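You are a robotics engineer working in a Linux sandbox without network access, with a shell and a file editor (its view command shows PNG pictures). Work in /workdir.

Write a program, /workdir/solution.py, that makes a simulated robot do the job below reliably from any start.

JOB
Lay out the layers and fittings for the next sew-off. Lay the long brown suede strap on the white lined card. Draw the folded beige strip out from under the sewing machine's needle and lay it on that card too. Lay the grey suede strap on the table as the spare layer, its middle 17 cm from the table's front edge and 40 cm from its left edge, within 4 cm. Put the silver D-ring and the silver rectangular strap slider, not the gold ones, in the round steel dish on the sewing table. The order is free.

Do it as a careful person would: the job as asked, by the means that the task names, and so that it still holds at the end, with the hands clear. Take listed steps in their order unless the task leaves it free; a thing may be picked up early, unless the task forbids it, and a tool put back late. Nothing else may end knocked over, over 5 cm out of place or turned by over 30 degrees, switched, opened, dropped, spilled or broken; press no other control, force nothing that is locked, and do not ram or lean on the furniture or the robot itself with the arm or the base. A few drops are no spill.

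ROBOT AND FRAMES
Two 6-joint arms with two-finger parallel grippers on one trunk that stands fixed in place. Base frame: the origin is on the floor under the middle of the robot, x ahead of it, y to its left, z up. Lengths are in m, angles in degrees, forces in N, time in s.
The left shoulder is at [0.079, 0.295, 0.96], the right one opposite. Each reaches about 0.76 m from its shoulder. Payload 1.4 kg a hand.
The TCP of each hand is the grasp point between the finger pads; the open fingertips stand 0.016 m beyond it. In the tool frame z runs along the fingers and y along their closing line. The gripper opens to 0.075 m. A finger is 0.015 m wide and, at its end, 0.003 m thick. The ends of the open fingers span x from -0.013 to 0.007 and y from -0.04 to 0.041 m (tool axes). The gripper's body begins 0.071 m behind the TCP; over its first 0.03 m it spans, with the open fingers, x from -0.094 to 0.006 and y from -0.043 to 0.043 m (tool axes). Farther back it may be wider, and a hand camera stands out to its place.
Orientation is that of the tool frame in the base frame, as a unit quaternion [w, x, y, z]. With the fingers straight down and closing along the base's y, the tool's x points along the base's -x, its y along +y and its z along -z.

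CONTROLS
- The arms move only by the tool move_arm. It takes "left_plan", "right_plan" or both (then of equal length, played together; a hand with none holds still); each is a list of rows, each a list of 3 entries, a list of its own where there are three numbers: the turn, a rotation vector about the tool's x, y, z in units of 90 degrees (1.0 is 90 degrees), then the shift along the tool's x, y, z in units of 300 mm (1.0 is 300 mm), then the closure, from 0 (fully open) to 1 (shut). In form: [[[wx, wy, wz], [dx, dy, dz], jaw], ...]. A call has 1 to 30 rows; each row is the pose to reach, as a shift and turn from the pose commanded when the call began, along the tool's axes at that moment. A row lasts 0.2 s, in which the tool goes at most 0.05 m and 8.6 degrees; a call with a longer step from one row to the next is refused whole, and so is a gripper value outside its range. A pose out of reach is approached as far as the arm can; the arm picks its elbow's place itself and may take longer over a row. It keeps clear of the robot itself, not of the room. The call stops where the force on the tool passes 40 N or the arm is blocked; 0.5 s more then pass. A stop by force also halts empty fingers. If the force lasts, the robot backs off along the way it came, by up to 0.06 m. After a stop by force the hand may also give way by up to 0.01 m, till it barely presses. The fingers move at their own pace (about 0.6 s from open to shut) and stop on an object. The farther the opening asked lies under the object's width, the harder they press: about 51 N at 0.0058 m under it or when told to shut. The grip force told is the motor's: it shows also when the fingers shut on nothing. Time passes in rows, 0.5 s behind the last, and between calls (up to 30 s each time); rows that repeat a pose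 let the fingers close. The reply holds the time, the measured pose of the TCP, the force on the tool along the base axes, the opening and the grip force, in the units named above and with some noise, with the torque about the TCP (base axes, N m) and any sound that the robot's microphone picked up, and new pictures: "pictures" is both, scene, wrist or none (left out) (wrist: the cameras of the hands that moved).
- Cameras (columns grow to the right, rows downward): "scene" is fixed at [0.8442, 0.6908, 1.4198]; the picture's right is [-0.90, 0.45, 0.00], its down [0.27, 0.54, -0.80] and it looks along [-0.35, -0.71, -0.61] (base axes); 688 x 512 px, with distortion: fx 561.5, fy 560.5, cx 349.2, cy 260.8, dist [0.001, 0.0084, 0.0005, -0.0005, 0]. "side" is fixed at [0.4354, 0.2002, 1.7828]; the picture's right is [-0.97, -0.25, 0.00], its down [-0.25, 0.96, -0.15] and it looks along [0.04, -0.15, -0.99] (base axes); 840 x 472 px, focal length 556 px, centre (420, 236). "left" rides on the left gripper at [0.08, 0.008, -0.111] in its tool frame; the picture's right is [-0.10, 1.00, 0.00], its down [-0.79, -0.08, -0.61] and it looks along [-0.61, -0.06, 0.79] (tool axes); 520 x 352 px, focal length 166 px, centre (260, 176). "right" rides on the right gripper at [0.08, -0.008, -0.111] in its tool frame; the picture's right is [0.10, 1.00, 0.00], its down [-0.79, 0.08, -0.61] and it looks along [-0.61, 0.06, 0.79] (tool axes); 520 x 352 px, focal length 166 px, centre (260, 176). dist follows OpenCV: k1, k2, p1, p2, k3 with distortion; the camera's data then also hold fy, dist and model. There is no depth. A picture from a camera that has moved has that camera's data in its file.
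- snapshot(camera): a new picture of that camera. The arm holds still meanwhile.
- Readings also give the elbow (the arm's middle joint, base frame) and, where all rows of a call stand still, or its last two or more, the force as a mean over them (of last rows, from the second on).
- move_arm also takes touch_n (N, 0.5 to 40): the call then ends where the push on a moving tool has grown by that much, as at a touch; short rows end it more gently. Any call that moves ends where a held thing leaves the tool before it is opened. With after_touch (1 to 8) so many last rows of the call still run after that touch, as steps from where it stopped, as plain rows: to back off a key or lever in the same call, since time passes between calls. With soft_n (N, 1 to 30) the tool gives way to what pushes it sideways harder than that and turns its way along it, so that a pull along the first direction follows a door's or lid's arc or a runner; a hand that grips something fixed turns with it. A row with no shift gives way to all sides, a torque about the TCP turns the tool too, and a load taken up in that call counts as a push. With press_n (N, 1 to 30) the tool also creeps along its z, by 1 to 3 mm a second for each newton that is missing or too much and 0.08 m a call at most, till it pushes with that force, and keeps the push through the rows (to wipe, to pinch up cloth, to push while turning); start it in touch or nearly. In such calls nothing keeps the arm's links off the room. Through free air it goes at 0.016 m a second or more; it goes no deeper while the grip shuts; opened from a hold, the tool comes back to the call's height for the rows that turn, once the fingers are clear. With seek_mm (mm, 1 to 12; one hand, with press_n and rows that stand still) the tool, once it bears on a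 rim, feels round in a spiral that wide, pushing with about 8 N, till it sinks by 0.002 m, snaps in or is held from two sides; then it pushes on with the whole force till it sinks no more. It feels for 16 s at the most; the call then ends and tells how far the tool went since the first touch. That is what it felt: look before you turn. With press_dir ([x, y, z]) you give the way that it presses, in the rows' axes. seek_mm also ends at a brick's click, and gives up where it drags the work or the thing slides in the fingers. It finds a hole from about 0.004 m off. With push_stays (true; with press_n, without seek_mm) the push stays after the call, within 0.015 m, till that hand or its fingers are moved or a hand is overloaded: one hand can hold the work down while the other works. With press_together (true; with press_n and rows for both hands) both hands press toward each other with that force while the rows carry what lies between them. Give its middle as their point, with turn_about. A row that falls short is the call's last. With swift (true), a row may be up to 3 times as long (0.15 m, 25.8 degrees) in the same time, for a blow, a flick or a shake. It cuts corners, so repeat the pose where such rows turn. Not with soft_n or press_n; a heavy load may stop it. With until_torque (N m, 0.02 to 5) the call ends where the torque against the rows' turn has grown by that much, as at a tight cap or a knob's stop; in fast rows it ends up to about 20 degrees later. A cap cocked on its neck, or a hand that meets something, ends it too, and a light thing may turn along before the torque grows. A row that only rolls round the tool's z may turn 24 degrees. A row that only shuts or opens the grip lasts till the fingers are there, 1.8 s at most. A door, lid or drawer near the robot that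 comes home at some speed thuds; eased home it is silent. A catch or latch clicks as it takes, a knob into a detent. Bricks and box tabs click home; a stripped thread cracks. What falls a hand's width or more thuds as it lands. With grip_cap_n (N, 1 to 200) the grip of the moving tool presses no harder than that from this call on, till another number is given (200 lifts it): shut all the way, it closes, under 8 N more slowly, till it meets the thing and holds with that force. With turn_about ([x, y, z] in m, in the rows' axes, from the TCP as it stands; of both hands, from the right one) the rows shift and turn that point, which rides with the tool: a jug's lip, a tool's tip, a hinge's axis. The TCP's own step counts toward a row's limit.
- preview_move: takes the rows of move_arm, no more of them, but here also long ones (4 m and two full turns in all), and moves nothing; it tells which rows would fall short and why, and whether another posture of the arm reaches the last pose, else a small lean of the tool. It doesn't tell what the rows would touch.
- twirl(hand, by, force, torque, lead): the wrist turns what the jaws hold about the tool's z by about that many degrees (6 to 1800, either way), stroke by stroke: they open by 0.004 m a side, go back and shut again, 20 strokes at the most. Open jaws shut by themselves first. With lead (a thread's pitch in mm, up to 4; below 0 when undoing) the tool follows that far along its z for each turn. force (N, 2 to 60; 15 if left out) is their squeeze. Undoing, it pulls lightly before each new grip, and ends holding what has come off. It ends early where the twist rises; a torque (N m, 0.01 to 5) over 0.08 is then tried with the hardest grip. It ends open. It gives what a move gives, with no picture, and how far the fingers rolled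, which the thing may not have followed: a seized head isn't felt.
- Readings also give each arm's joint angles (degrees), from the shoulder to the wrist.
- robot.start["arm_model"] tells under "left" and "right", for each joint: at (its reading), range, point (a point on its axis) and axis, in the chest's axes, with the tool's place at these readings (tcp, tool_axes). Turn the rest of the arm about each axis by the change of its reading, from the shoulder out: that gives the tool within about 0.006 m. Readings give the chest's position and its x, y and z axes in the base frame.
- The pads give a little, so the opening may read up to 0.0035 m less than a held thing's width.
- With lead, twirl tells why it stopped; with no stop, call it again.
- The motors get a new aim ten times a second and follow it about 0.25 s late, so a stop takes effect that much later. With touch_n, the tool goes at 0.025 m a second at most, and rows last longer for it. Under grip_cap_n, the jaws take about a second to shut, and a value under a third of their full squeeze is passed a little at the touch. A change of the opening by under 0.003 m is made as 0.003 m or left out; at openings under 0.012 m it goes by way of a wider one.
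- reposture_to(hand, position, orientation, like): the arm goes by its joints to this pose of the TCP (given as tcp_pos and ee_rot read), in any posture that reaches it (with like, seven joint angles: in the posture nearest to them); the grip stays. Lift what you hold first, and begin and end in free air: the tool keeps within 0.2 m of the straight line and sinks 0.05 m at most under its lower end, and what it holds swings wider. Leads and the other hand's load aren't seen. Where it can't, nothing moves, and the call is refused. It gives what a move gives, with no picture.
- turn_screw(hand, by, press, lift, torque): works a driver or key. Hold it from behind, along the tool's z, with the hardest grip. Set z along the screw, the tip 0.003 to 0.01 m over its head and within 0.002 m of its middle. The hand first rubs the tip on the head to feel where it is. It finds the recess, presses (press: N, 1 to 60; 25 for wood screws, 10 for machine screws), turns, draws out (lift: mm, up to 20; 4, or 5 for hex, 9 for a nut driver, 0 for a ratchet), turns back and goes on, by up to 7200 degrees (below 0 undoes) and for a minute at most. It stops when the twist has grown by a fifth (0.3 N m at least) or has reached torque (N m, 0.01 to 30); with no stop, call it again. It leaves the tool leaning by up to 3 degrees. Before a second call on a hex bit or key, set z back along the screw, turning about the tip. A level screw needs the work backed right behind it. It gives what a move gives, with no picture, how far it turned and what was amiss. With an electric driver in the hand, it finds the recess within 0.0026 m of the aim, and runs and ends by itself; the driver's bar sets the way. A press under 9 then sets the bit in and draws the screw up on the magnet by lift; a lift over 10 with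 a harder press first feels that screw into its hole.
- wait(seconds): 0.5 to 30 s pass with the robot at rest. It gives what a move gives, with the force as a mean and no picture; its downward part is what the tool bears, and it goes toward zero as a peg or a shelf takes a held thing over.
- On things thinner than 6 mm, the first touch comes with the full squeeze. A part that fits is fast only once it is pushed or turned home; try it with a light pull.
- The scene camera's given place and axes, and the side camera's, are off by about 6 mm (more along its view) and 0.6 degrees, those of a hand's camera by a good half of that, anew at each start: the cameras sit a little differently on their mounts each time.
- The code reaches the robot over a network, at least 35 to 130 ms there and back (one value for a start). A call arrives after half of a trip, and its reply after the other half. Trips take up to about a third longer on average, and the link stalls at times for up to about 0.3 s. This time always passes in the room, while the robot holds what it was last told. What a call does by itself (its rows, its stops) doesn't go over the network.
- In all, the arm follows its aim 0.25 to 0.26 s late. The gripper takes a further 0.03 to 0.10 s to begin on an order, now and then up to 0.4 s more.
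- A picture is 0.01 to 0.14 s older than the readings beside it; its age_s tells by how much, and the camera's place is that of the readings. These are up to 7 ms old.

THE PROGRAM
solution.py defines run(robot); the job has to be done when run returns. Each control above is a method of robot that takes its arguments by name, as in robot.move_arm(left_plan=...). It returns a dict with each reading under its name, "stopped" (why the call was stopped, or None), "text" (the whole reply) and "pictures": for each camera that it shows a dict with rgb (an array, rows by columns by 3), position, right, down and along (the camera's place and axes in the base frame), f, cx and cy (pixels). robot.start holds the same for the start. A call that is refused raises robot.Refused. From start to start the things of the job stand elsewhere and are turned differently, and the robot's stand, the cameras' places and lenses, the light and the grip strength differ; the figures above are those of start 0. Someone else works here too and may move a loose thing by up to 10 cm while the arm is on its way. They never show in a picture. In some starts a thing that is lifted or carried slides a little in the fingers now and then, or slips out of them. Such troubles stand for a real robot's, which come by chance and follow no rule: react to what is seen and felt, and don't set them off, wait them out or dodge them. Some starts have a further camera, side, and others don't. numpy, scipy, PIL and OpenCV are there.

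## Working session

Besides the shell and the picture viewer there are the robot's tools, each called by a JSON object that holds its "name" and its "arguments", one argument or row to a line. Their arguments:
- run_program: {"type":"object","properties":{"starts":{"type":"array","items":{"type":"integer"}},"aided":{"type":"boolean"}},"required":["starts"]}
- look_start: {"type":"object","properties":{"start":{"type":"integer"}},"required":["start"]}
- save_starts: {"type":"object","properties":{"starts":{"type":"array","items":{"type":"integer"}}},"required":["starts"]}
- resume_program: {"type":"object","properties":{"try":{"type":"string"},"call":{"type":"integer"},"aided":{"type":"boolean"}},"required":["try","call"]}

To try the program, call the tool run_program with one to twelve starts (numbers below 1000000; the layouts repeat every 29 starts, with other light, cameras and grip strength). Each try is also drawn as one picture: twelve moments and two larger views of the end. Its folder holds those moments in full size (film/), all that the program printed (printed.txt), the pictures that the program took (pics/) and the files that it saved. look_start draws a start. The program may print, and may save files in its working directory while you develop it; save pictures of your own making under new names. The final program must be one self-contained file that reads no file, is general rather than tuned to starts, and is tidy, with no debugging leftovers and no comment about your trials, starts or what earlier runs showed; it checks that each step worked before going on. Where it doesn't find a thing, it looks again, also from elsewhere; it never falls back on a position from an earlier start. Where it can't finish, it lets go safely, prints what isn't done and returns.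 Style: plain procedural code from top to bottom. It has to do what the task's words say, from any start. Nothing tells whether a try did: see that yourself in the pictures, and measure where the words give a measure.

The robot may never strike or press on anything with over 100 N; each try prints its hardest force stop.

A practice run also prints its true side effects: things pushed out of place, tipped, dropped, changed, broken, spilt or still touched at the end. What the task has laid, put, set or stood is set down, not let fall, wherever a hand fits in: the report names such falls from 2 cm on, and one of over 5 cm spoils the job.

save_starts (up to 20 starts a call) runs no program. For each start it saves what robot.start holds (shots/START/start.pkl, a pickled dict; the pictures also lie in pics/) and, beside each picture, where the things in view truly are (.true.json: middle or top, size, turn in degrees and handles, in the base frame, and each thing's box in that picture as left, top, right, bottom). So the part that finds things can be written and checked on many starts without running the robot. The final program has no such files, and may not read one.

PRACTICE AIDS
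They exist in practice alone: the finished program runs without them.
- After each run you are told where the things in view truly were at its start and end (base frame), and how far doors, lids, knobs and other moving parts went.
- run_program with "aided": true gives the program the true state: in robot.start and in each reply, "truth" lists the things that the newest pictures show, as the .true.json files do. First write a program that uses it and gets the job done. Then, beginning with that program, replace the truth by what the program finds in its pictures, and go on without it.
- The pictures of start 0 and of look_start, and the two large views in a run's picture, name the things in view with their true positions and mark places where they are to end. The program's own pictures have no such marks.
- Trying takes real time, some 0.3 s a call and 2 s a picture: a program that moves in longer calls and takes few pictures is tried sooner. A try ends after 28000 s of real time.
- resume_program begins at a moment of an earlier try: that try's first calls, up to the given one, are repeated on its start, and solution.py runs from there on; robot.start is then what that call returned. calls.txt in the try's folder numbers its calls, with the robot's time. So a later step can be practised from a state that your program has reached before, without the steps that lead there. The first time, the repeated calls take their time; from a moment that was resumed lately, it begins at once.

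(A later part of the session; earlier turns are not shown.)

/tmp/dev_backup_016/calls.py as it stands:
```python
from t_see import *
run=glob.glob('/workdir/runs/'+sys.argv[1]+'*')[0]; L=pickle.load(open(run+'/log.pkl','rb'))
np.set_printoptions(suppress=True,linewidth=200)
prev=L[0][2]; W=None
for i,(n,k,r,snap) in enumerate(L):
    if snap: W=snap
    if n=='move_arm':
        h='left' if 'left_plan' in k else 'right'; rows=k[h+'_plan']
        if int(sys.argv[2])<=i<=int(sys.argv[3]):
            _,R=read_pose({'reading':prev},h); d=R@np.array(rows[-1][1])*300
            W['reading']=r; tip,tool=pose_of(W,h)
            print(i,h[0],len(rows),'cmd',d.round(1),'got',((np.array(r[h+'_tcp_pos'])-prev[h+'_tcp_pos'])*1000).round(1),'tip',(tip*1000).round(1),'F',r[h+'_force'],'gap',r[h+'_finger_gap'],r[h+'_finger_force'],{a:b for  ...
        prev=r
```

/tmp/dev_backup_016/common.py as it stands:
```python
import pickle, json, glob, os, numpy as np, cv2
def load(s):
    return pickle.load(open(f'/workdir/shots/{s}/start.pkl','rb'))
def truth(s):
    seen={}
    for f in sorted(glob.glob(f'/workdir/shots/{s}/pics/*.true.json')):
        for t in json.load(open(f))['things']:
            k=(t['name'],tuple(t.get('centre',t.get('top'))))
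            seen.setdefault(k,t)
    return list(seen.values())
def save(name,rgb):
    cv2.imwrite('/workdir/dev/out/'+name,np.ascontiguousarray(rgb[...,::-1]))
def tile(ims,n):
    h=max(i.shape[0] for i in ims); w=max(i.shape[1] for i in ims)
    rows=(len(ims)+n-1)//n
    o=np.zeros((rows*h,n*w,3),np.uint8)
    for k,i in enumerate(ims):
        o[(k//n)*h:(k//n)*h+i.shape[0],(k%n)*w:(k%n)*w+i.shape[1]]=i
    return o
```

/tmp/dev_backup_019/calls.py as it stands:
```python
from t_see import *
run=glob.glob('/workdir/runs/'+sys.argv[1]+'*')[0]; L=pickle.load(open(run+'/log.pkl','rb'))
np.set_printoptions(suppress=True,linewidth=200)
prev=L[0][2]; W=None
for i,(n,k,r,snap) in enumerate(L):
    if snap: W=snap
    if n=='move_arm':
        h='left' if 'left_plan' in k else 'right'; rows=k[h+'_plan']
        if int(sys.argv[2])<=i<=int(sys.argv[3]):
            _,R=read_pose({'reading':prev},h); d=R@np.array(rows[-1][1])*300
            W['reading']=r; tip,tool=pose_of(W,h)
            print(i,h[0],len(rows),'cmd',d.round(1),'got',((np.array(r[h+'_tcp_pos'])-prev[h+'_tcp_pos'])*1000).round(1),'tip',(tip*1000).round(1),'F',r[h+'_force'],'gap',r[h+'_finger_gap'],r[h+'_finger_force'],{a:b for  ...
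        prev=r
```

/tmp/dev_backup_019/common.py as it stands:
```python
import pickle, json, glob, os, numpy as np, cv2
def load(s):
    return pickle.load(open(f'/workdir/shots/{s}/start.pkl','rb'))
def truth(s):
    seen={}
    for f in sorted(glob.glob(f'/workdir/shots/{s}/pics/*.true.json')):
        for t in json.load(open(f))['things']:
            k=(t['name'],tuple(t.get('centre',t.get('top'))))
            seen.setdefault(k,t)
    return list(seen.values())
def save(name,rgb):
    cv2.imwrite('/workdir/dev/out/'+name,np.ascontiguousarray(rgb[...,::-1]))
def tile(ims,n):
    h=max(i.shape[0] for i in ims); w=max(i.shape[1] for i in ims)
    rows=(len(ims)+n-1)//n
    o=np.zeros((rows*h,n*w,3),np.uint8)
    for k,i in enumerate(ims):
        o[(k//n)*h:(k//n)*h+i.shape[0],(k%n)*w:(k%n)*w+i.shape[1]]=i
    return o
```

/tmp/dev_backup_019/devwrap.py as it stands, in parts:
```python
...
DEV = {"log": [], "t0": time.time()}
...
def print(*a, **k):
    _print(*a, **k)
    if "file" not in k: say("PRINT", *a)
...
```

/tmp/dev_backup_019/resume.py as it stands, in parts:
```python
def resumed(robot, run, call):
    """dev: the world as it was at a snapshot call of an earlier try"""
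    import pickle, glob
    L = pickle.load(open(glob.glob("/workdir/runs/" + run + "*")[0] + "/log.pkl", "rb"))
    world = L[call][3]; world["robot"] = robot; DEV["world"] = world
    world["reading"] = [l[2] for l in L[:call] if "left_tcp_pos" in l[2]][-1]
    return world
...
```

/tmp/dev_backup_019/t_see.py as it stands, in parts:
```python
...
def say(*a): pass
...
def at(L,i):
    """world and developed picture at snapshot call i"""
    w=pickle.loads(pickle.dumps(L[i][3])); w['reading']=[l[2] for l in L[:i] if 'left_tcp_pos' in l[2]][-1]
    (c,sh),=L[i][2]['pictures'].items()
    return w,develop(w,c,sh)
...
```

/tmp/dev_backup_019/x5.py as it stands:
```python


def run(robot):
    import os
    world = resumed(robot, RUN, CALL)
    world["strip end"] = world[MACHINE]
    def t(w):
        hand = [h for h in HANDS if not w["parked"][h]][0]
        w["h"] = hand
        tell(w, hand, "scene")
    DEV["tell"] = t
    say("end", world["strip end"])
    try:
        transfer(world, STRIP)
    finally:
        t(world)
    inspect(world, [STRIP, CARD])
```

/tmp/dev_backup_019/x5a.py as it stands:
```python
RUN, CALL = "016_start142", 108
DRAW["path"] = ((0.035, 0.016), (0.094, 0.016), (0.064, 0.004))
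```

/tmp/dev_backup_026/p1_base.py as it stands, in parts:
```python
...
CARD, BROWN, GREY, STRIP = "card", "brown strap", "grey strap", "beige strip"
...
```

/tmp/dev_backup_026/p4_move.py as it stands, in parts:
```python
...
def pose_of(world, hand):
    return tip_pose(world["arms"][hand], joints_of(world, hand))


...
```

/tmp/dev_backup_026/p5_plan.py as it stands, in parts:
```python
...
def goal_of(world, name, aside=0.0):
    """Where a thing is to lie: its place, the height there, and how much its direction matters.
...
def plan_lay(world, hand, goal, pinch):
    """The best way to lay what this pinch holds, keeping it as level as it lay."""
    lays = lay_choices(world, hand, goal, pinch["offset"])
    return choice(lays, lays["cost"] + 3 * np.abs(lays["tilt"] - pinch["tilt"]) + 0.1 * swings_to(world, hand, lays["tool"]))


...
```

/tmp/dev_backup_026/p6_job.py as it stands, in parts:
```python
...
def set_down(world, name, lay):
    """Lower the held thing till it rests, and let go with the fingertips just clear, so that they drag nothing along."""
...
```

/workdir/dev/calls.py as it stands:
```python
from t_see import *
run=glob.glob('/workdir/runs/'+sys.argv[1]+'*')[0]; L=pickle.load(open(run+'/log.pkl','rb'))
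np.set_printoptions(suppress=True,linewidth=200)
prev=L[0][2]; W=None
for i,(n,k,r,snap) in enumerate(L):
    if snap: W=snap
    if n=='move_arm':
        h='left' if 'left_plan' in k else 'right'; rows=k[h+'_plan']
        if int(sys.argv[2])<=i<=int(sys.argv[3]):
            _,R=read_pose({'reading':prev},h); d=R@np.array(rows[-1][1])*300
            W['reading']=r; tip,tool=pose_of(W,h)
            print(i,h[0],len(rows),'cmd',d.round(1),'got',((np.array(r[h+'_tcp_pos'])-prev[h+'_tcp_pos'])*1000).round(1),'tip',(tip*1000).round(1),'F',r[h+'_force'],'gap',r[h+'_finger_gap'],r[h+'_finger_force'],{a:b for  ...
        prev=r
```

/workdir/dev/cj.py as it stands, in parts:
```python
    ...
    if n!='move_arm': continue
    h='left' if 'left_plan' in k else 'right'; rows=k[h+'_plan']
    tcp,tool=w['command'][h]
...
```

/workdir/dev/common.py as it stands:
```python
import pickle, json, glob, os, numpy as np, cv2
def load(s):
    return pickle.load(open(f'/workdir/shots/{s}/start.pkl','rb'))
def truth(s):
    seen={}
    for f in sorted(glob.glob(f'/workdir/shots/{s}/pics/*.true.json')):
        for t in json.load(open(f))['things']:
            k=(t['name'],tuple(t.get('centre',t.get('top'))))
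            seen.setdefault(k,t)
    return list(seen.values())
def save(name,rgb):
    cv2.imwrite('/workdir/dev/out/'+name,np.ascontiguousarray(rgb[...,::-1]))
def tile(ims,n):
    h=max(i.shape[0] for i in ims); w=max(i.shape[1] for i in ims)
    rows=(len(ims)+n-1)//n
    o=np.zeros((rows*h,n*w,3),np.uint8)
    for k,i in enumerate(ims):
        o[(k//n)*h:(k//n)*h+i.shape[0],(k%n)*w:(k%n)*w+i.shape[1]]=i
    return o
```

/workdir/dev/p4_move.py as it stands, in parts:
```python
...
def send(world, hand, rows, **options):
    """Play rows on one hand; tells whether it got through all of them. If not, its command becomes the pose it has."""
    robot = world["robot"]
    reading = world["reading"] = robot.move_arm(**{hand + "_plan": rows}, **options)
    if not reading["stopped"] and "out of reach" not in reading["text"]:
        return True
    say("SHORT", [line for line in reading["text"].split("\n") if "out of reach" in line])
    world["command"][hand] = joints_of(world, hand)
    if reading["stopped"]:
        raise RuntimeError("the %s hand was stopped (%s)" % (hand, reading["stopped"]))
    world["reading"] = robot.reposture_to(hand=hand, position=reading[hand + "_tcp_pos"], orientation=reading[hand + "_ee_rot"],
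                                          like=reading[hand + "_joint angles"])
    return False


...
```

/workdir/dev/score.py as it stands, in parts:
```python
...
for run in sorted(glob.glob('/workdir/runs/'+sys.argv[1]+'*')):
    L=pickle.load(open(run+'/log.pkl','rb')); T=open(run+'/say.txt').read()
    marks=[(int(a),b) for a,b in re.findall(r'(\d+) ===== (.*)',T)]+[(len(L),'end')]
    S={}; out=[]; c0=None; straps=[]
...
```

View /workdir/runs/027_start215/film.png

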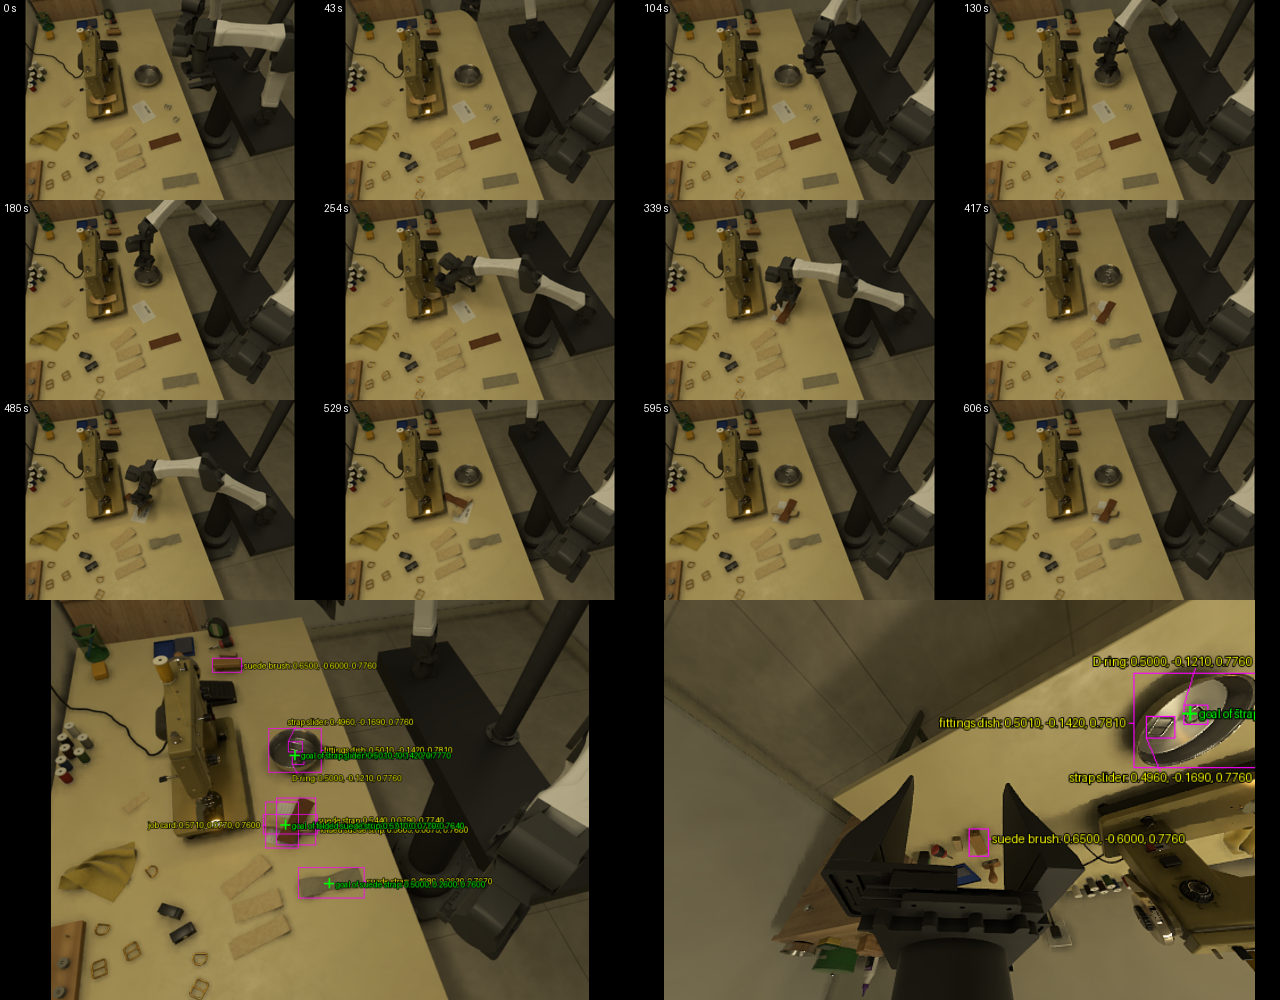

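```bash
cd /workdir/dev && python3 calls.py 027_start215 132 163 | cut -c1-200; cat zz.py | head -40; ls ../runs/027_start215 ../runs/027_start215/pics | head -80
```

```text
132 l 9 cmd [ -0.5   2.9 -10.6] got [1.7 2.8 7.9] tip [627.7   2.7 856.1] F [-8.4, 4.9, -0.5] gap 0.0624 0.1 {} 
133 l 5 cmd [ 19.7   0.9 -10.9] got [ 20.   -0.5 -10.2] tip [648.3   0.8 846.8] F [-8.8, 5.0, 0.0] gap 0.0624 0.1 {} 
134 l 1 cmd [ 1.   2.6 -7. ] got [ 1.4  2.5 -3.6] tip [649.9   4.1 843.4] F [0.0, -2.0, 1.6] gap 0.0624 0.0 {} 
135 l 1 cmd [-0.7 -0.7 -5. ] got [-1.3  0.5 -7.6] tip [648.2   5.1 835. ] F [-9.6, 5.5, 0.8] gap 0.0624 0.0 {} 
136 l 1 cmd [ 0.8 -1.6 -5. ] got [ 0.9 -0.3 -7.6] tip [649.1   5.  828.1] F [-14.8, 8.9, -0.4] gap 0.0624 0.1 {} 
137 l 2 cmd [-0.1 -1.4 -5. ] got [ 2.5 -2.3 -3. ] tip [651.3   2.  824.2] F [7.2, -5.6, 3.1] gap 0.0624 0.2 {} 
138 l 2 cmd [0. 0. 0.] got [ 3.7 -3.6 13.3] tip [655.9  -2.  837.8] F [2.4, -3.2, 3.5] gap 0.0043 52.2 {'grip_cap_n': 200} 
139 l 7 cmd [-21.8   0.7  32. ] got [-26.3   7.5   1.8] tip [628.4   6.9 839.3] F [8.3, -4.7, -1.3] gap 0.0043 51.4 {} 
140 l 11 cmd [-64.5  -2.5   7.1] got [-65.8  -4.3   7.3] tip [562.6   5.3 847.7] F [6.0, -3.3, -0.4] gap 0.0043 52.3 {} 
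142 l 15 cmd [ 17.4 120.9 -61.7] got [ 21.  118.9 -45.8] tip [575.1 110.  801.4] F [-2.0, 0.7, 0.1] gap 0.0046 52.1 {} 
145 l 1 cmd [-2.1 -0.8 -5.3] got [-4.4  0.3 -8.8] tip [570.6 110.3 793.2] F [-4.0, -0.2, 1.1] gap 0.0046 51.8 {} 
146 l 1 cmd [ 2.2 -0.3 -5. ] got [ 3.  -0.4 -2.1] tip [573.5 109.6 791. ] F [-3.9, 0.4, 0.8] gap 0.0046 52.1 {} 
147 l 1 cmd [-0.6  0.2 -5. ] got [ 0.8 -0.1 -4.2] tip [574.3 109.5 786.9] F [0.0, -0.8, 2.4] gap 0.0046 51.6 {} 
148 l 1 cmd [-1.3  0.4 -5.1] got [-2.3  0.5 -6.5] tip [571.8 110.1 780.4] F [-0.2, 0.0, 1.9] gap 0.0046 51.8 {} 
149 l 1 cmd [ 1.  -0.1 -5. ] got [ 3.3 -0.9 -2.7] tip [575.1 109.2 777.3] F [1.6, -0.6, 3.2] gap 0.0046 52.8 {} 
150 l 1 cmd [-2.   0.6 -5.1] got [ 1.  -0.4 -1. ] tip [576.3 108.1 776.8] F [0.5, 0.0, 2.1] gap 0.0046 51.8 {} 
151 l 1 cmd [-3.   1.4 -5.2] got [-0.2 -0.7 -0.1] tip [576.3 107.4 777.1] F [2.6, -0.2, 2.7] gap 0.0046 52.0 {} 
152 l 1 cmd [-2.9  2.1 -5.3] got [ 0.   1.1 -0.9] tip [576.3 109.  775.9] F [-5.3, 1.7, 5.4] gap 0.0046 51.2 {} 
153 l 1 cmd [-2.8  0.4 -5.3] got [-0.7 -1.7 -0.2] tip [575.3 107.6 775.7] F [-0.5, 0.0, 5.6] gap 0.0046 52.2 {} 
154 l 1 cmd [-1.8  1.8 -5.3] got [ 0.2  0.5 -0.5] tip [575.8 108.  775. ] F [-4.7, 1.3, 4.4] gap 0.0046 52.5 {} 
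155 l 1 cmd [-2.2  1.4 -5.4] got [ 0.7 -0.3 -0.4] tip [576.2 107.6 774.6] F [-5.0, 1.0, 6.2] gap 0.0046 52.5 {} 
156 l 1 cmd [-2.6  1.9 -5.5] got [ 0.7  1.1 -0.7] tip [576.8 108.2 773.7] F [-4.6, 1.4, 7.8] gap 0.0046 52.2 {} 
157 l 1 cmd [-3.1  1.2 -5.6] got [ 1.7 -0.5 -0.5] tip [579.  107.9 774.1] F [1.5, -0.6, 9.5] gap 0.0046 52.1 {} 
158 l 7 cmd [ 23.7 -10.1  52.3] got [-1.2  0.6  7.1] tip [577.4 108.2 780.3] F [-5.2, 1.3, 1.1] gap 0.0046 52.2 {} 
159 l 2 cmd [0. 0. 0.] got [ 0.8 -0.2  0.8] tip [578.1 108.5 781. ] F [-5.3, 1.3, -0.2] gap 0.0464 0.0 {'grip_cap_n': 200} 
160 l 8 cmd [-16.3  44.   57.4] got [-16.5  43.3  46.1] tip [561.7 151.5 827.2] F [9.7, -0.5, -1.5] gap 0.0464 0.0 {} 
161 l 22 cmd [-266.2  303.8  167.4] got [-267.1  303.1  167.2] tip [296.3 458.5 995.9] F [-0.4, -2.4, -2.5] gap 0.0464 0.1 {} 
163 l 14 cmd [ 201.2 -208.2 -182.6] got [ 206.  -199.2 -175. ] tip [497.5 265.5 822.4] F [-1.7, 0.3, 0.9] gap 0.0464 0.0 {} 
# zz.py RUN:idx ... [crop x0,y0,x1,y1]  zoomed crops of hand pictures
import sys; sys.path.insert(0,'/workdir/dev')
from common import *
ims=[]; box=(180,90,340,210); k=3; cache={}; cols=3
for a in sys.argv[1:]:
    if a.startswith('box='): box=tuple(map(int,a[4:].split(','))); continue
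    if a.startswith('k='): k=float(a[2:]); continue
    if a.startswith('cols='): cols=int(a[5:]); continue
    run,idx=a.split(':')
    if run not in cache: cache[run]=pickle.load(open(glob.glob('/workdir/runs/'+run+'*')[0]+'/log.pkl','rb'))
    L=cache[run]
    for i in map(int,idx.split(',')):
        while L[i][0]!='snapshot': i+=1
        (c,p),=L[i][2]['pictures'].items()
        im=np.clip(p['rgb'][box[1]:box[3],box[0]:box[2]]*1.35,0,255).astype(np.uint8)
        im=cv2.resize(im,None,fx=k,fy=k,interpolation=cv2.INTER_CUBIC)
        cv2.putText(im,'%s %d %s'%(run[-2:],i,c),(5,18),0,0.6,(255,255,255),2); ims.append(im)
save('a.png',tile(ims,cols))
../runs/027_start215:
calls.txt
film
film.png
log.pkl
pics
printed.txt
say.txt
solution.py

../runs/027_start215/pics:
000_left.json
000_left.png
000_right.json
000_right.png
000_scene.json
000_scene.png
000_side.json
000_side.png
005_left.json
005_left.png
009_left.json
009_left.png
013_left.json
013_left.png
017_left.json
017_left.png
021_left.json
021_left.png
026_right.json
026_right.png
030_right.json
030_right.png
034_right.json
034_right.png
038_right.json
038_right.png
042_right.json
042_right.png
044_scene.json
044_scene.png
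045_side.json
045_side.png
051_right.json
051_right.png
064_side.json
064_side.png
068_right.json
068_right.png
088_right.json
088_right.png
092_right.json
092_right.png
104_side.json
104_side.png
108_right.json
108_right.png
109_side.json
109_side.png
110_scene.json
110_scene.png
131_right.json
131_right.png
167_side.json
167_side.png
170_left.json
170_left.png
190_scene.json
190_scene.png
195_left.json
195_left.png
208_side.json
208_side.png
214_left.json
214_left.png
229_scene.json
229_scene.png
233_left.json
233_left.png
262_scene.json
```

```bash
cd /workdir/dev && cat t_see.py | head -40; cat > tdstat.py <<'EOF'
# tdstat.py RUNPREFIX... : z steps of every touch_down
from t_see import *
import re
for pre in sys.argv[2:]:
  for run in sorted(glob.glob('/workdir/runs/'+pre+'*')):
    try: L=pickle.load(open(run+'/log.pkl','rb')); T=open(run+'/say.txt').read().split('\n')
    except Exception: continue
    cur=''; k=0; out=[]
    for j,line in enumerate(T):
        m=re.match(r'(\d+) ===== (.*)',line)
        if m: cur=m.group(2); k=0
        m=re.match(r'(\d+) touch \[(.*)\] (\d+) (\S+)',line)
        if m:
            k+=1
            if sys.argv[1] not in cur: continue
            i=int(m.group(1))-1; h=float(m.group(2).split()[2])
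            hand='left' if 'left_plan' in L[i][1] else 'right'
            zs=[]; a=i
            while L[a][0]=='move_arm' and len(L[a][1].get(hand+'_plan',[0]*9))<=3 and 'grip_cap_n' not in L[a][1]:
                b=a-1
                while hand+'_tcp_pos' not in L[b][2]: b-=1
                zs.append(round((L[a][2][hand+'_tcp_pos'][2]-L[b][2][hand+'_tcp_pos'][2])*1000)); a-=1
            nxt=T[j+1]; g=re.match(r'\d+ gap (\S+) (\S+) \[(.*)\]',nxt)
            out.append('h%.0f %s%s'%(h*1000,','.join(str(-z) for z in zs[::-1]),' rise %.0f'%((float(g.group(3).split()[2])-h)*1000) if g else ''))
    print(run[14:].replace('start',''),' | '.join(out))
EOF
python3 tdstat.py beige 022 023 024 025 027; ls ../runs | awk -F_ '{print $1}' | uniq -c | tr '\n' ' '
```

```text
import sys,time
sys.path.insert(0,'/workdir/dev')
from common import *
from geo import tabletf
for _f in ('p1_base.py','p2_see.py','p3_cal.py','p4_move.py','p5_plan.py','p6_job.py'): exec(compile(open('/workdir/dev/'+_f).read(),_f,'exec'))
def say(*a): pass
def mkworld(d,s=None):
    w={'reading':d,'arms':{h:read_arm(d,h) for h in HANDS},'camera errors':{'scene':np.zeros(6),'side':np.zeros(6)}}
    if s is not None:
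        T=tabletf(s); o=T([-0.01,0.76,0]); v=T([1,0,0])-T([0,0,0]); w['table']=np.array([o[0],o[1],np.arctan2(v[1],v[0])])
    return w
def places(s):
    T=tabletf(s); o={}
    for t in truth(s):
        n={'job card':CARD,'D-ring':RING,'strap slider':SLIDER,'fittings dish':DISH}.get(t['name'])
        if n: o[n]=np.array([*t['centre'][:2],t['yaw']*DEG])
        if t['name']=='suede strap':
            c=np.array(t['own_corners']); v=c[2]-c[1]
            o[BROWN if np.linalg.norm(T([0.16,0.36,0.76])-t['centre'])<0.03 else GREY]=np.array([*t['centre'][:2],np.arctan2(v[1],v[0])])
    return o
if __name__=='__main__':
  for s in range(int(sys.argv[1]),int(sys.argv[2])):
    d=load(s); w=mkworld(d,s); tr=places(s)
    for cam in sys.argv[3:]:
        t0=time.time(); p=develop(w,cam,d['pictures'][cam])
        f={n:find_sheet(w,p,n) for n in (CARD,BROWN,GREY)}; f[DISH]=find_dish(w,p); f.update(find_fittings(w,p))
        out=[]
        for n in (CARD,BROWN,GREY,DISH,RING,SLIDER):
            if n not in f: out.append('   --------   '); continue
            e=f[n]['place']-tr[n]; dd=np.linalg.norm(e[:2])*1000
            out.append('%.2f%s%3d/%3d'%(f[n]['score'],'!!' if dd>45 else '  ',dd,0 if n==DISH else wrap(e[2],2*np.pi if n==RING else np.pi)/DEG))
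        print('%2d %5s'%(s,cam),' |'.join(out),'%.1f'%(time.time()-t0))
def getlog(run):
    run=glob.glob('/workdir/runs/'+run+'*')[0]; return pickle.load(open(run+'/log.pkl','rb'))
def at(L,i):
    """world and developed picture at snapshot call i"""
    w=pickle.loads(pickle.dumps(L[i][3])); w['reading']=[l[2] for l in L[:i] if 'left_tcp_pos' in l[2]][-1]
    (c,sh),=L[i][2]['pictures'].items()
    return w,develop(w,c,sh)
def showview(v):
022_149 
023_174 h2 2,13,-1,1,-1,1,3,0,3,0,1,0 rise 0 | h-1 7,9,7 rise -2 | h7 4,1,5,5,4,6,2,1,0
023_178 h7 15,0,10,1,-3 rise -0 | h-4 5,6,6,3,6 rise 13 | h9 6,4,2,5,4,0,1,1,0,0,0,1,0
023_180 h-7 7,5,7,1,3,3,1 rise 0 | h-8 9,6,10,13 rise 13 | h-0 6,3,-3,8,4,5,1,0
023_183 h5 6,5,2,2,1,0 rise -1 | h-1 14,-2,3,4,0,5 rise 0 | h5 1,2,2,5,3,5,1,0
023_187 h1 13,9,-3,6,-4,3,1 rise 0 | h8 5,4,4,0,0 rise 2 | h7 5,5,4,5,3,1,3,1,0,1
023_191 h3 7,3,8,0,0 rise -0 | h-6 10,6,7,6 rise 10 | h8 16,6,1,1,3,4,0,0
023_193 h-2 6,6,2,6,2,0 rise 1 | h-3 -1,4,9,3 rise 10 | h8 8,5,2,3,1,1,0,1,1,1,0,1
023_198 h-1 29,5,2,6,1,1 rise -0 | h-0 27,2,3,7,3,0 rise -0 | h4 11,5,2,0,1 rise -0 | h3 6,-3,1,5,3,1,0,0 rise 0 | h3 0,4,6,0,1,3,3,5,1,1,0
024_183 
025_198 h1 4,4,9,1,1,1 rise 1 | h-1 -1,5,8,4 rise 0 | h2 -1,5,-1,1,2,4,7,5,1,0
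025_200 h5 5,6,5,0,0 rise -0 | h-4 9,5,7,8,5 rise 13 | h8 10,1,3,7,6,1,1,0,0,0,1
025_201 h1 3,4,6,4,1 rise -1 | h-6 6,21 rise 14 | h8 0,1,6,6,4,1,0,0,1
025_202 h0 6,6,4,-1,5,-1 rise 1 | h-8 3,6,5,3,12 rise 12 | h5 6,7,3,4,7,4,0,1
025_203 h6 7,4,2,2,0,0 rise -0 | h1 10,4,5,7,0,1,0 rise 15 | h10 4,3,6,6,1,2,0,1,1,0,0,0
025_204 h-0 5,6,2,3,5,0 rise 0 | h-20 13,-1,7,7,22 rise 16 | h-0 4,4,-6,3,11,1,3,3,-2
025_205 h2 5,6,-4,8,-1,1 rise 0 | h-2 5,2,6,9 rise 15 | h8 3,6,1,5,10,-1,2,1,0
025_206 h0 6,4,8,0,0,0 rise 0 | h-0 4,0,9,3,2,0 rise 0 | h4 5,2,6,8,4,2,1,0
025_207 h4 8,-12,12,-6,8,-2,6,0,0 rise -1 | h-2 7,4,1,10 rise 0 | h5 6,4,5,0,6,3,3,0,2,0,0
025_208 h1 7,7,5,1 rise 2 | h-4 10,7,3,3,6,5 rise -1 | h5 5,5,1,5,5,3,0,0
027_187 h3 14,-1,3,0,4,0,1 rise -1 | h6 8,5,2,1 rise 2 | h6 5,5,6,5,1,3,1,2,1,0
027_204 h0 9,4,6,1,0 rise 0 | h-5 2,5,5,11 rise 11 | h5 3,5,13,0,0,2,1,1,-1,1
027_209 h-4 8,6,2,6,3,1,0 rise 1 | h1 5,15,0 rise 9 | h8 5,2,5,8,3,0,2,1,1,0,1,1
027_210 h-1 8,4,1,4,0 rise 0 | h-2 4,3,4,6 rise 8 | h6 4,5,4,5,1,1,1,1,1
027_211 h1 7,5,1,7,1 rise -1 | h-2 10,8,1,7,3,4 rise 14 | h6 0,1,4,8,5,2,0,0
027_212 h5 4,6,0,3,1,0 rise -1 | h-1 4,5,6,1,2 rise -1 | h6 0,0,3,7,5,2,4,3,0,0
027_215 h8 7,4,-1,1,0,1,0,0 rise 0 | h-2 4,8,8,3 rise 14 | h9 8,2,4,6,3,1,0,1,0,0,0,1,1 | h8 11,3,0,0,1,0 rise 7 | h8 2,2,1,3,1,3,3,0,0,3,1,-1
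027_220 h2 16,7,-11,4,-2,1,8,1,1 rise 0 | h-0 4,4,4,9 rise 0 | h5 2,4,5,5,4,3,1,3,1,0
      1 003       3 004       1 005       1 006       1 007       2 008       5 009       1 010       6 011       1 012       1 013       6 014       1 015      10 016       1 017       1 018      10 019       1 020       1 021       1 022       8 023       1 024      10 025       1 026       8 027 
```

```bash
cd /workdir/dev && cat resume.py; cat x5a.py; cat x5.py; cat build.sh; sed -n 135,165p ../runs/027_start215/calls.txt | cut -c1-150; grep -v "  find" ../runs/027_start210/say.txt | cut -c1-200 | sed -n 18,70p
```

```text
def resumed(robot, run, call):
    """dev: the world as it was at a snapshot call of an earlier try"""
    import pickle, glob
    L = pickle.load(open(glob.glob("/workdir/runs/" + run + "*")[0] + "/log.pkl", "rb"))
    world = L[call][3]; world["robot"] = robot; DEV["world"] = world
    world["reading"] = [l[2] for l in L[:call] if "left_tcp_pos" in l[2]][-1]
    return world
def tell(world, *cams):
    for c in cams:
        r = world["robot"].snapshot(camera=c)
    for t in r.get("truth", []):
        if t["name"] in ("folded suede strip",): say("TRUTH", t["centre"], "corners", t["corners"], "top", t["top_z"], "tip", pose_of(world, world.get("h", "right"))[0], gap_of(world, world.get("h", "right")))
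RUN, CALL = "019_start149", 104


def run(robot):
    import os
    world = resumed(robot, RUN, CALL)
    world["strip end"] = world[MACHINE] = world[MACHINE] + 0.0045 * np.append(axes_of(world[MACHINE])[0], 0); world["bed level"] = BED_Z + 0.005
    def t(w):
        hand = [h for h in HANDS if not w["parked"][h]][0]
        w["h"] = hand
        tell(w, hand, "scene")
    DEV["tell"] = t
    say("end", world["strip end"])
    try:
        transfer(world, STRIP)
    finally:
        t(world)
    inspect(world, [STRIP, CARD])
#!/bin/bash
cd /workdir/dev
cat p1_base.py p2_see.py p3_cal.py p4_move.py p5_plan.py p6_job.py "$@" devwrap.py > ../solution.py
python3 -m py_compile ../solution.py
135 249.1 s move_arm
136 249.9 s move_arm
137 251.0 s move_arm
138 254.4 s move_arm
139 256.4 s move_arm
140 259.3 s move_arm
141 259.4 s snapshot
142 263.9 s move_arm
143 265.5 s wait
144 265.6 s snapshot
145 266.6 s move_arm
146 267.5 s move_arm
147 268.3 s move_arm
148 269.1 s move_arm
149 270.0 s move_arm
150 270.8 s move_arm
151 271.6 s move_arm
152 272.5 s move_arm
153 273.4 s move_arm
154 274.2 s move_arm
155 275.1 s move_arm
156 275.9 s move_arm
157 276.7 s move_arm
158 278.8 s move_arm
159 280.5 s move_arm
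160 283.0 s move_arm
161 288.1 s move_arm
162 288.2 s snapshot
163 292.7 s move_arm
164 293.5 s move_arm
165 294.7 s move_arm
90 lay cost 0.1 tilt 5 heading 59
105 touch [ 0.0001 -0.001   0.0033] 2 0.015
106 release 0.0348 [ 0.0013 -0.0001  0.0078]
112   in dish strap slider (array([0.481, 0.009, 2.614]), 0.5)
112 ===== beige strip
112 pinch beige strip left cost 0.5 tilt 64 offset -0.051
120 touch [ 0.002   0.     -0.0006] 1 0.008
121 gap 0.0369 7.0 [ 0.0024  0.0002 -0.0005]
125 drawn 0.0364 [-0.0488 -0.049   0.0041]
128 pinch beige strip left cost 0.9 tilt 40 offset -0.029
134 touch [ 0.      0.0003 -0.0024] 0 0.003
135 gap 0.0043 54.1 [ 0.0033 -0.002   0.0059]
138 lay cost 1.1 tilt 35 heading 287
150 touch [ 0.0074 -0.0017  0.0064] 2 0.021
151 release 0.0041 [ 0.0048 -0.0054  0.0119]
155 ===== brown strap
155 pinch brown strap left cost 0.5 tilt -14 offset 0.000
159 pinch brown strap left cost 0.5 tilt -14 offset 0.000
167 touch [0.0002 0.0001 0.0042] 2 0.011
168 gap 0.0034 54.0 [-0.0007  0.0009  0.0038]
170   detour [0.   0.   0.09]
172 lay cost 0.2 tilt -14 heading 280
185 touch [ 0.0009  0.0007 -0.0002] 1 0.01
186 release 0.0027 [-0.0003  0.0027  0.0059]
190 ===== grey strap
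190 pinch grey strap left cost 0.1 tilt -5 offset -0.000
194 pinch grey strap left cost 0.1 tilt -5 offset 0.000
201 touch [-0.0008  0.0003  0.0077] 2 0.009
202 gap 0.003 54.3 [-0.0018  0.0039  0.0073]
203 lay cost 0.0 tilt -5 heading 44
211 touch [0.0007 0.0008 0.0018] 1 0.008
213 release 0.0027 [0.0022 0.0025 0.0093]
222 ===== final
238   in dish D-ring (array([0.449, 0.041, 4.159]), 0.64)
238   in dish strap slider (array([0.478, 0.007, 2.614]), 0.68)
238 ===== grey strap
238 pinch grey strap left cost 0.9 tilt -20 offset 0.020
238   detour [0.   0.   0.06]
239 SHORT ["left hand out of reach, approached as far as the arm can: row 21 (row 21: the arm would meet the robot's body; short by 0.01 m and 0.0 degrees)"]
240   detour [0.    0.    0.055]
241 SHORT ["left hand out of reach, approached as far as the arm can: row 3 (row 3: the arm would meet the robot's body; short by 0.003 m and 0.0 degrees)"]
242   detour [0.    0.    0.055]
243 SHORT ["left hand out of reach, approached as far as the arm can: row 3 (row 3: the arm would meet the robot's body; short by 0.004 m and 0.0 degrees)"]
244 PRINT Mishap: the left arm doesn't get through.
261 ===== final
271   in dish D-ring (array([0.45 , 0.041, 4.133]), 0.66)
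271   in dish strap slider (array([0.479, 0.006, 2.64 ]), 0.68)
272 PRINT All is laid out.
272 cpu 92 real 880
```

```bash
cd /workdir/dev && cat > x6.py <<'EOF'

RUN, CALL = "027_start215", 144
_send = send
def send(world, hand, rows, **o):
    r = _send(world, hand, rows, **o)
    if DEV.get("watch"):
        t = world["robot"].snapshot(camera="scene").get("truth", [])
        t2 = world["robot"].snapshot(camera=hand).get("truth", [])
        T = {a["name"]: a for a in t + t2}
        c, s = T.get("job card"), T.get("folded suede strip")
        say("   tip", (pose_of(world, hand)[0] * 1000).round(1), "card", c and (c["centre"], c.get("yaw")), "strip", s and (s["centre"], s["top_z"]))
    return r
def run(robot):
    world = resumed(robot, RUN, CALL)
    pinch = world["pinch"]
    lay = plan_lay(world, pinch["hand"], goal_of(world, STRIP), pinch)
    DEV["watch"] = True
    set_down(world, STRIP, lay)
EOF
./build.sh resume.py x6.py; grep "  find" ../runs/027_start210/say.txt | awk '$1>=211'
```

```text
217   find scene grey strap (array([0.158, 0.468, 0.782]), 0.17)
218   find side grey strap (array([0.262, 0.287, 1.331]), 0.02)
222   find left grey strap (array([0.164, 0.468, 0.782]), 0.36)
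224   find scene beige strip (array([0.278, 0.316, 2.012]), 0.55)
224   find scene brown strap (array([0.245, 0.291, 1.803]), 0.83)
224   find scene card (array([0.268, 0.288, 1.75 ]), 0.51)
225   find scene grey strap (array([0.16 , 0.469, 0.782]), 0.23)
226   find side grey strap (array([0.093, 0.383, 0.913]), 0.0)
229   find left grey strap (array([0.162, 0.467, 0.782]), 0.32)
232   find left grey strap (array([-0.094,  0.455,  2.326]), 0.01)
235   find left grey strap (array([0.124, 0.426, 0.834]), 0.44)
238   find left dish (array([0.464, 0.024, 0.677]), 0.82)
238   find left dish (array([0.464, 0.024, 0.677]), 0.82)
248   find scene grey strap (array([0.157, 0.469, 0.782]), 0.23)
249   find side grey strap (array([0.115, 0.532, 2.248]), 0.0)
252   find left grey strap (array([0.1  , 0.41 , 0.651]), 0.11)
255   find left grey strap (array([0.081, 0.236, 1.253]), 0.0)
258   find left grey strap (array([0.094, 0.402, 0.703]), 0.08)
261   find left grey strap (array([0.164, 0.467, 0.808]), 0.47)
263   find scene beige strip (array([0.278, 0.315, 2.064]), 0.57)
263   find scene brown strap (array([0.245, 0.291, 1.803]), 0.83)
263   find scene card (array([0.268, 0.288, 1.75 ]), 0.52)
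264   find scene grey strap (array([0.158, 0.469, 0.782]), 0.24)
265   find side grey strap (array([0.092, 0.263, 1.253]), 0.0)
268   find left grey strap (array([0.164, 0.467, 0.782]), 0.37)
271   find left dish (array([0.464, 0.024, 0.677]), 0.81)
271   find left dish (array([0.464, 0.024, 0.677]), 0.81)
```

{"name": "resume_program", "arguments": {
  "try": "027_start215",
  "call": 144,
  "aided": true
}}

```text
start 215: the program ran to its end; ended at 288 s after 48 calls; force stops 0; side effects: none; picture: runs/028_start215/film.png
truly, at the start (base frame, m): suede strap middle [0.5, 0.26, 0.761], its own corners [[0.424, 0.277, 0.763], [0.427, 0.232, 0.761], [0.576, 0.243, 0.761], [0.573, 0.288, 0.763]], 100% lying open; job card middle [0.567, 0.074, 0.76], turned 109.0 degrees; folded suede strip middle [0.752, 0.001, 0.83], its own corners [[0.807, 0.019, 0.859], [0.807, -0.018, 0.859], [0.805, -0.019, 0.861], [0.805, 0.019, 0.861]], 45% lying open; suede strap middle [0.48, 0.449, 0.761], its own corners [[0.408, 0.477, 0.763], [0.404, 0.432, 0.761], [0.553, 0.421, 0.761], [0.557, 0.465, 0.763]], 100% lying open; sewing table front top [0.46, -0.1, 0.76], turned -90.0 degrees; D-ring middle [0.417, 0.159, 0.762], turned -147.0 degrees; fittings dish middle [0.501, -0.142, 0.781], turned -22.0 degrees; strap slider middle [0.438, 0.078, 0.762], turned -28.0 degrees; zigzag slider middle [0.701, -0.1, 1.001], slid to 0.0 (shut 0.0, open 0.036); thread tension dial middle [0.71, -0.038, 0.926], turned to -0.0 degrees (shut 0.0, open 240.0)
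truly, at the end (base frame, m): suede strap middle [0.5, 0.26, 0.761], its own corners [[0.424, 0.277, 0.763], [0.427, 0.232, 0.761], [0.576, 0.243, 0.761], [0.573, 0.288, 0.763]], 100% lying open; job card middle [0.569, 0.074, 0.76], turned 109.0 degrees; folded suede strip middle [0.59, 0.08, 0.77], its own corners [[0.625, 0.033, 0.797], [0.589, 0.021, 0.797], [0.59, 0.023, 0.797], [0.626, 0.035, 0.797]], 46% lying open; suede strap middle [0.48, 0.449, 0.761], its own corners [[0.408, 0.477, 0.763], [0.404, 0.432, 0.761], [0.553, 0.421, 0.761], [0.557, 0.465, 0.763]], 100% lying open; sewing table front top [0.46, -0.1, 0.76], turned -90.0 degrees; D-ring middle [0.5, -0.121, 0.776], turned -151.0 degrees; fittings dish middle [0.501, -0.142, 0.781], turned -22.0 degrees; strap slider middle [0.496, -0.169, 0.776], turned -30.0 degrees; doubled suede offcut middle [0.689, 0.199, 0.762], its own corners [[0.735, 0.248, 0.761], [0.754, 0.211, 0.761], [0.749, 0.205, 0.762], [0.73, 0.243, 0.762]], 55% lying open; doubled suede offcut middle [0.673, 0.275, 0.762], its own corners [[0.729, 0.302, 0.761], [0.733, 0.258, 0.761], [0.724, 0.259, 0.762], [0.719, 0.303, 0.762]], 55% lying open; slide plate middle [0.749, 0.045, 0.821], slid to 0.0 (shut 0.0, open 0.05); doubled suede offcut middle [0.678, 0.345, 0.762], its own corners [[0.74, 0.382, 0.761], [0.75, 0.343, 0.761], [0.739, 0.337, 0.762], [0.731, 0.376, 0.762]], 56% lying open; feed dog middle [0.751, 0.0, 0.819], slid to -0.002 (shut -0.004, open 0.004); presser foot thumb screw middle [0.762, 0.012, 0.86], turned to 0.0 degrees (shut 0.0, open 90.0); presser foot middle [0.759, 0.002, 0.863], slid to 0.0117 (shut 0.0, open 0.012); thread tension dial middle [0.71, -0.038, 0.926], turned to 0.0 degrees (shut 0.0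, open 240.0)
truly, parts that move: zigzag slider slides from 0 (shut) to 36 (open) mm: 0 at the start, 0 to 0 on the way, 0 at the end; thread tension dial turns from 0 (shut) to 240 (open) degrees: -0 at the start, -0 to -0 on the way, 0 at the end; slide plate slides from 0 (shut) to 50 (open) mm: 0 at the start, 0 to 0 on the way, 0 at the end; leather clip jaw turns from 0 (shut) to 28 (open) degrees: -0 at the start, -0 to -0 on the way, -0 at the end; presser foot slides from 0 (shut) to 12 (open) mm: 11.4 at the start, 11.4 to 11.7 on the way, 11.7 at the end; presser foot lever turns from 0 (shut) to 85 (open) degrees: 81.1 at the start, 81.1 to 83.3 on the way, 83.3 at the end; foot pressure knob turns from 0 (shut) to 180 (open) degrees: 90 at the start, 90 to 90 on the way, 90 at the end; drop feed knob turns from 0 (shut) to 90 (open) degrees: 0 at the start, 0 to 0 on the way, 0 at the end
```

```bash
cd /workdir/dev && cat ../runs/028_start215/say.txt | cut -c1-200; python3 zz.py box=0,0,520,352 k=1.2 cols=3 027_start215:144 027_start210:222,229,235,261,268
```

```text
4    tip [570.9 110.2 794.1] card ([0.567, 0.074, 0.76], 109.0) strip ([0.586, 0.083, 0.798], 0.838)
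7    tip [574.1 109.5 790.9] card ([0.567, 0.074, 0.76], 109.0) strip ([0.589, 0.082, 0.796], 0.835)
10    tip [573.3 109.7 786.2] card ([0.567, 0.074, 0.76], 109.0) strip ([0.588, 0.082, 0.791], 0.831)
13    tip [572.6 108.9 781.6] card ([0.567, 0.074, 0.76], 109.0) strip ([0.588, 0.083, 0.786], 0.825)
16    tip [573.  109.8 777. ] card ([0.567, 0.074, 0.76], 109.0) strip ([0.588, 0.083, 0.783], 0.822)
19    tip [575.3 109.9 777. ] card ([0.567, 0.074, 0.76], 109.0) strip ([0.59, 0.082, 0.782], 0.822)
22    tip [577.2 109.  776.4] card ([0.568, 0.073, 0.76], 109.0) strip ([0.592, 0.082, 0.783], 0.823)
25    tip [576.8 106.9 776.2] card ([0.568, 0.073, 0.76], 109.0) strip ([0.592, 0.082, 0.783], 0.824)
28    tip [577.  109.1 774.8] card ([0.569, 0.073, 0.76], 108.0) strip ([0.592, 0.081, 0.783], 0.823)
31    tip [577.5 107.  775.9] card ([0.569, 0.073, 0.76], 108.0) strip ([0.593, 0.081, 0.782], 0.822)
34    tip [576.8 107.2 774.8] card ([0.569, 0.073, 0.76], 108.0) strip ([0.594, 0.08, 0.781], 0.817)
37    tip [577.2 107.4 774.3] card ([0.569, 0.073, 0.76], 108.0) strip ([0.593, 0.082, 0.782], 0.824)
40    tip [576.2 108.1 772.7] card ([0.569, 0.073, 0.76], 108.0) strip ([0.593, 0.081, 0.782], 0.822)
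40 touch [ 0.0033 -0.0018  0.0077] 0 0.036
43    tip [575.8 108.2 778.4] card ([0.569, 0.073, 0.76], 109.0) strip ([0.591, 0.083, 0.783], 0.822)
43 release 0.0046 [ 0.0029 -0.0017  0.0174]
46    tip [576.2 108.5 778.2] card ([0.569, 0.074, 0.76], 109.0) strip ([0.59, 0.081, 0.77], 0.797)
49    tip [561.3 151.8 824.9] card ([0.569, 0.074, 0.76], 109.0) strip ([0.59, 0.08, 0.77], 0.797)
49 cpu 2 real 388
```

View /workdir/dev/out/a.png

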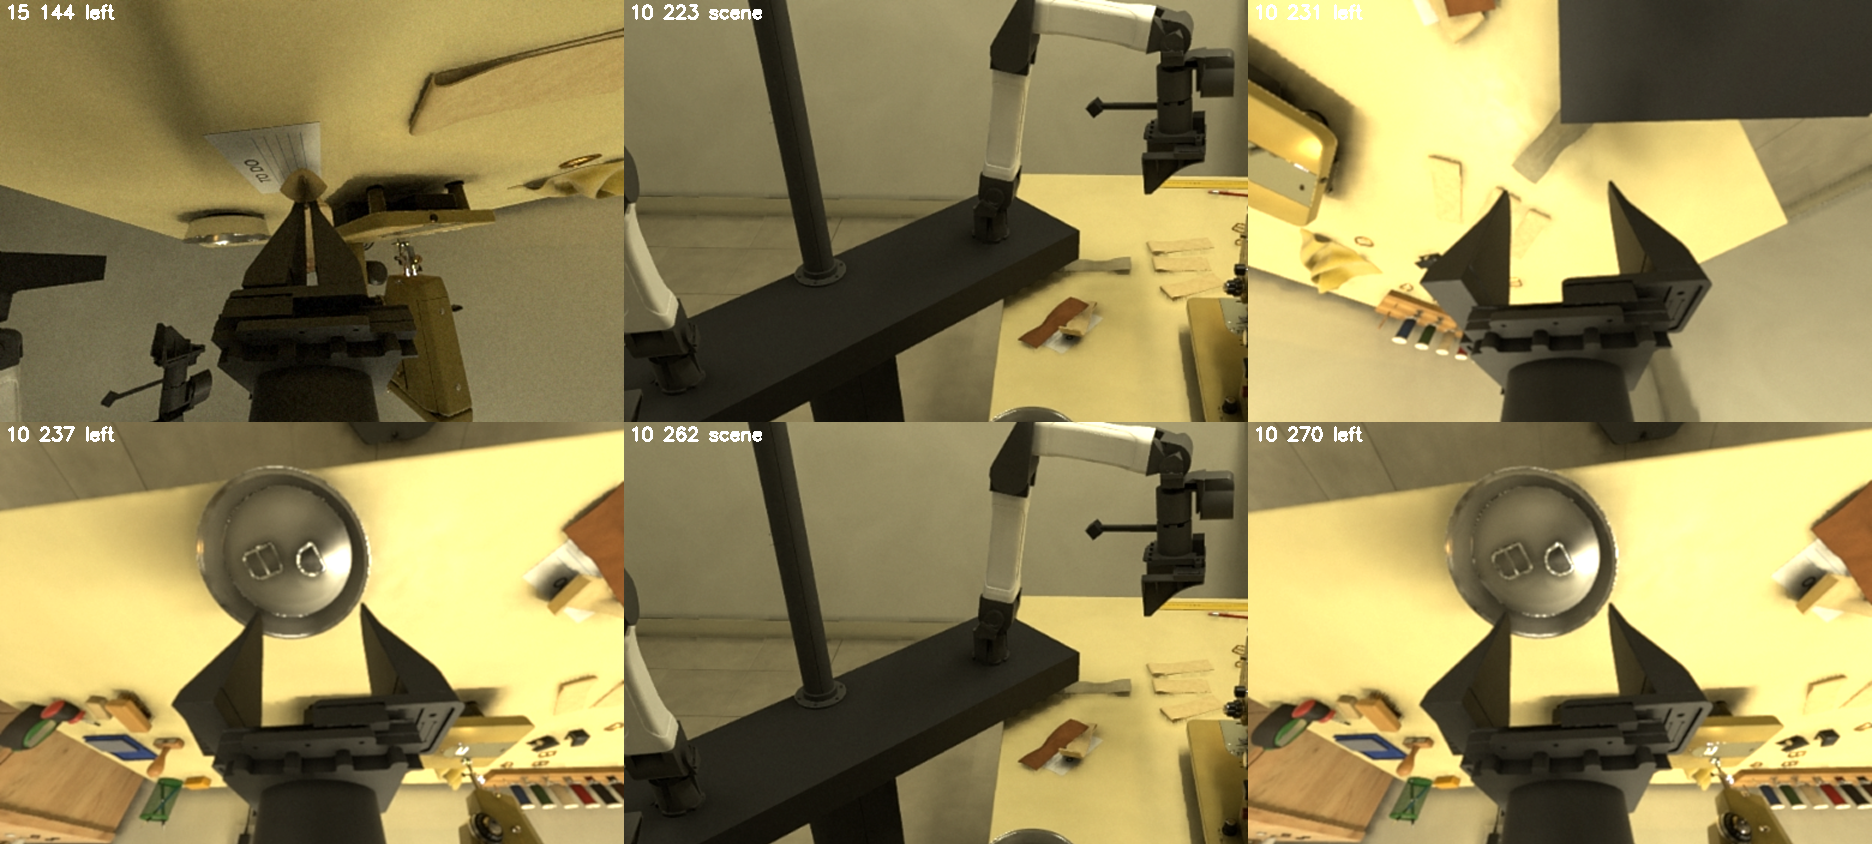

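```bash
cd /workdir/dev && cat > x6.py <<'EOF'

def watch(robot, hand, tag):
    t = robot.snapshot(camera="scene").get("truth", [])
    t2 = robot.snapshot(camera=hand).get("truth", [])
    T = {a["name"]: a for a in t + t2}
    c, s = T.get("job card"), T.get("folded suede strip")
    say(tag, "card", c and (c["centre"], c.get("yaw")), "strip", s and (s["centre"], s["top_z"]))
def run(robot):
    L = pickle.load(open("/workdir/runs/027_start215/log.pkl", "rb"))
    say(robot.start["left_tcp_pos"], L[157][2]["left_tcp_pos"])
    watch(robot, "left", 157)
    for i in (158, 159, 160):
        robot.move_arm(**L[i][1]); watch(robot, "left", i)
EOF
./build.sh resume.py x6.py
```

```text
(no output)
```

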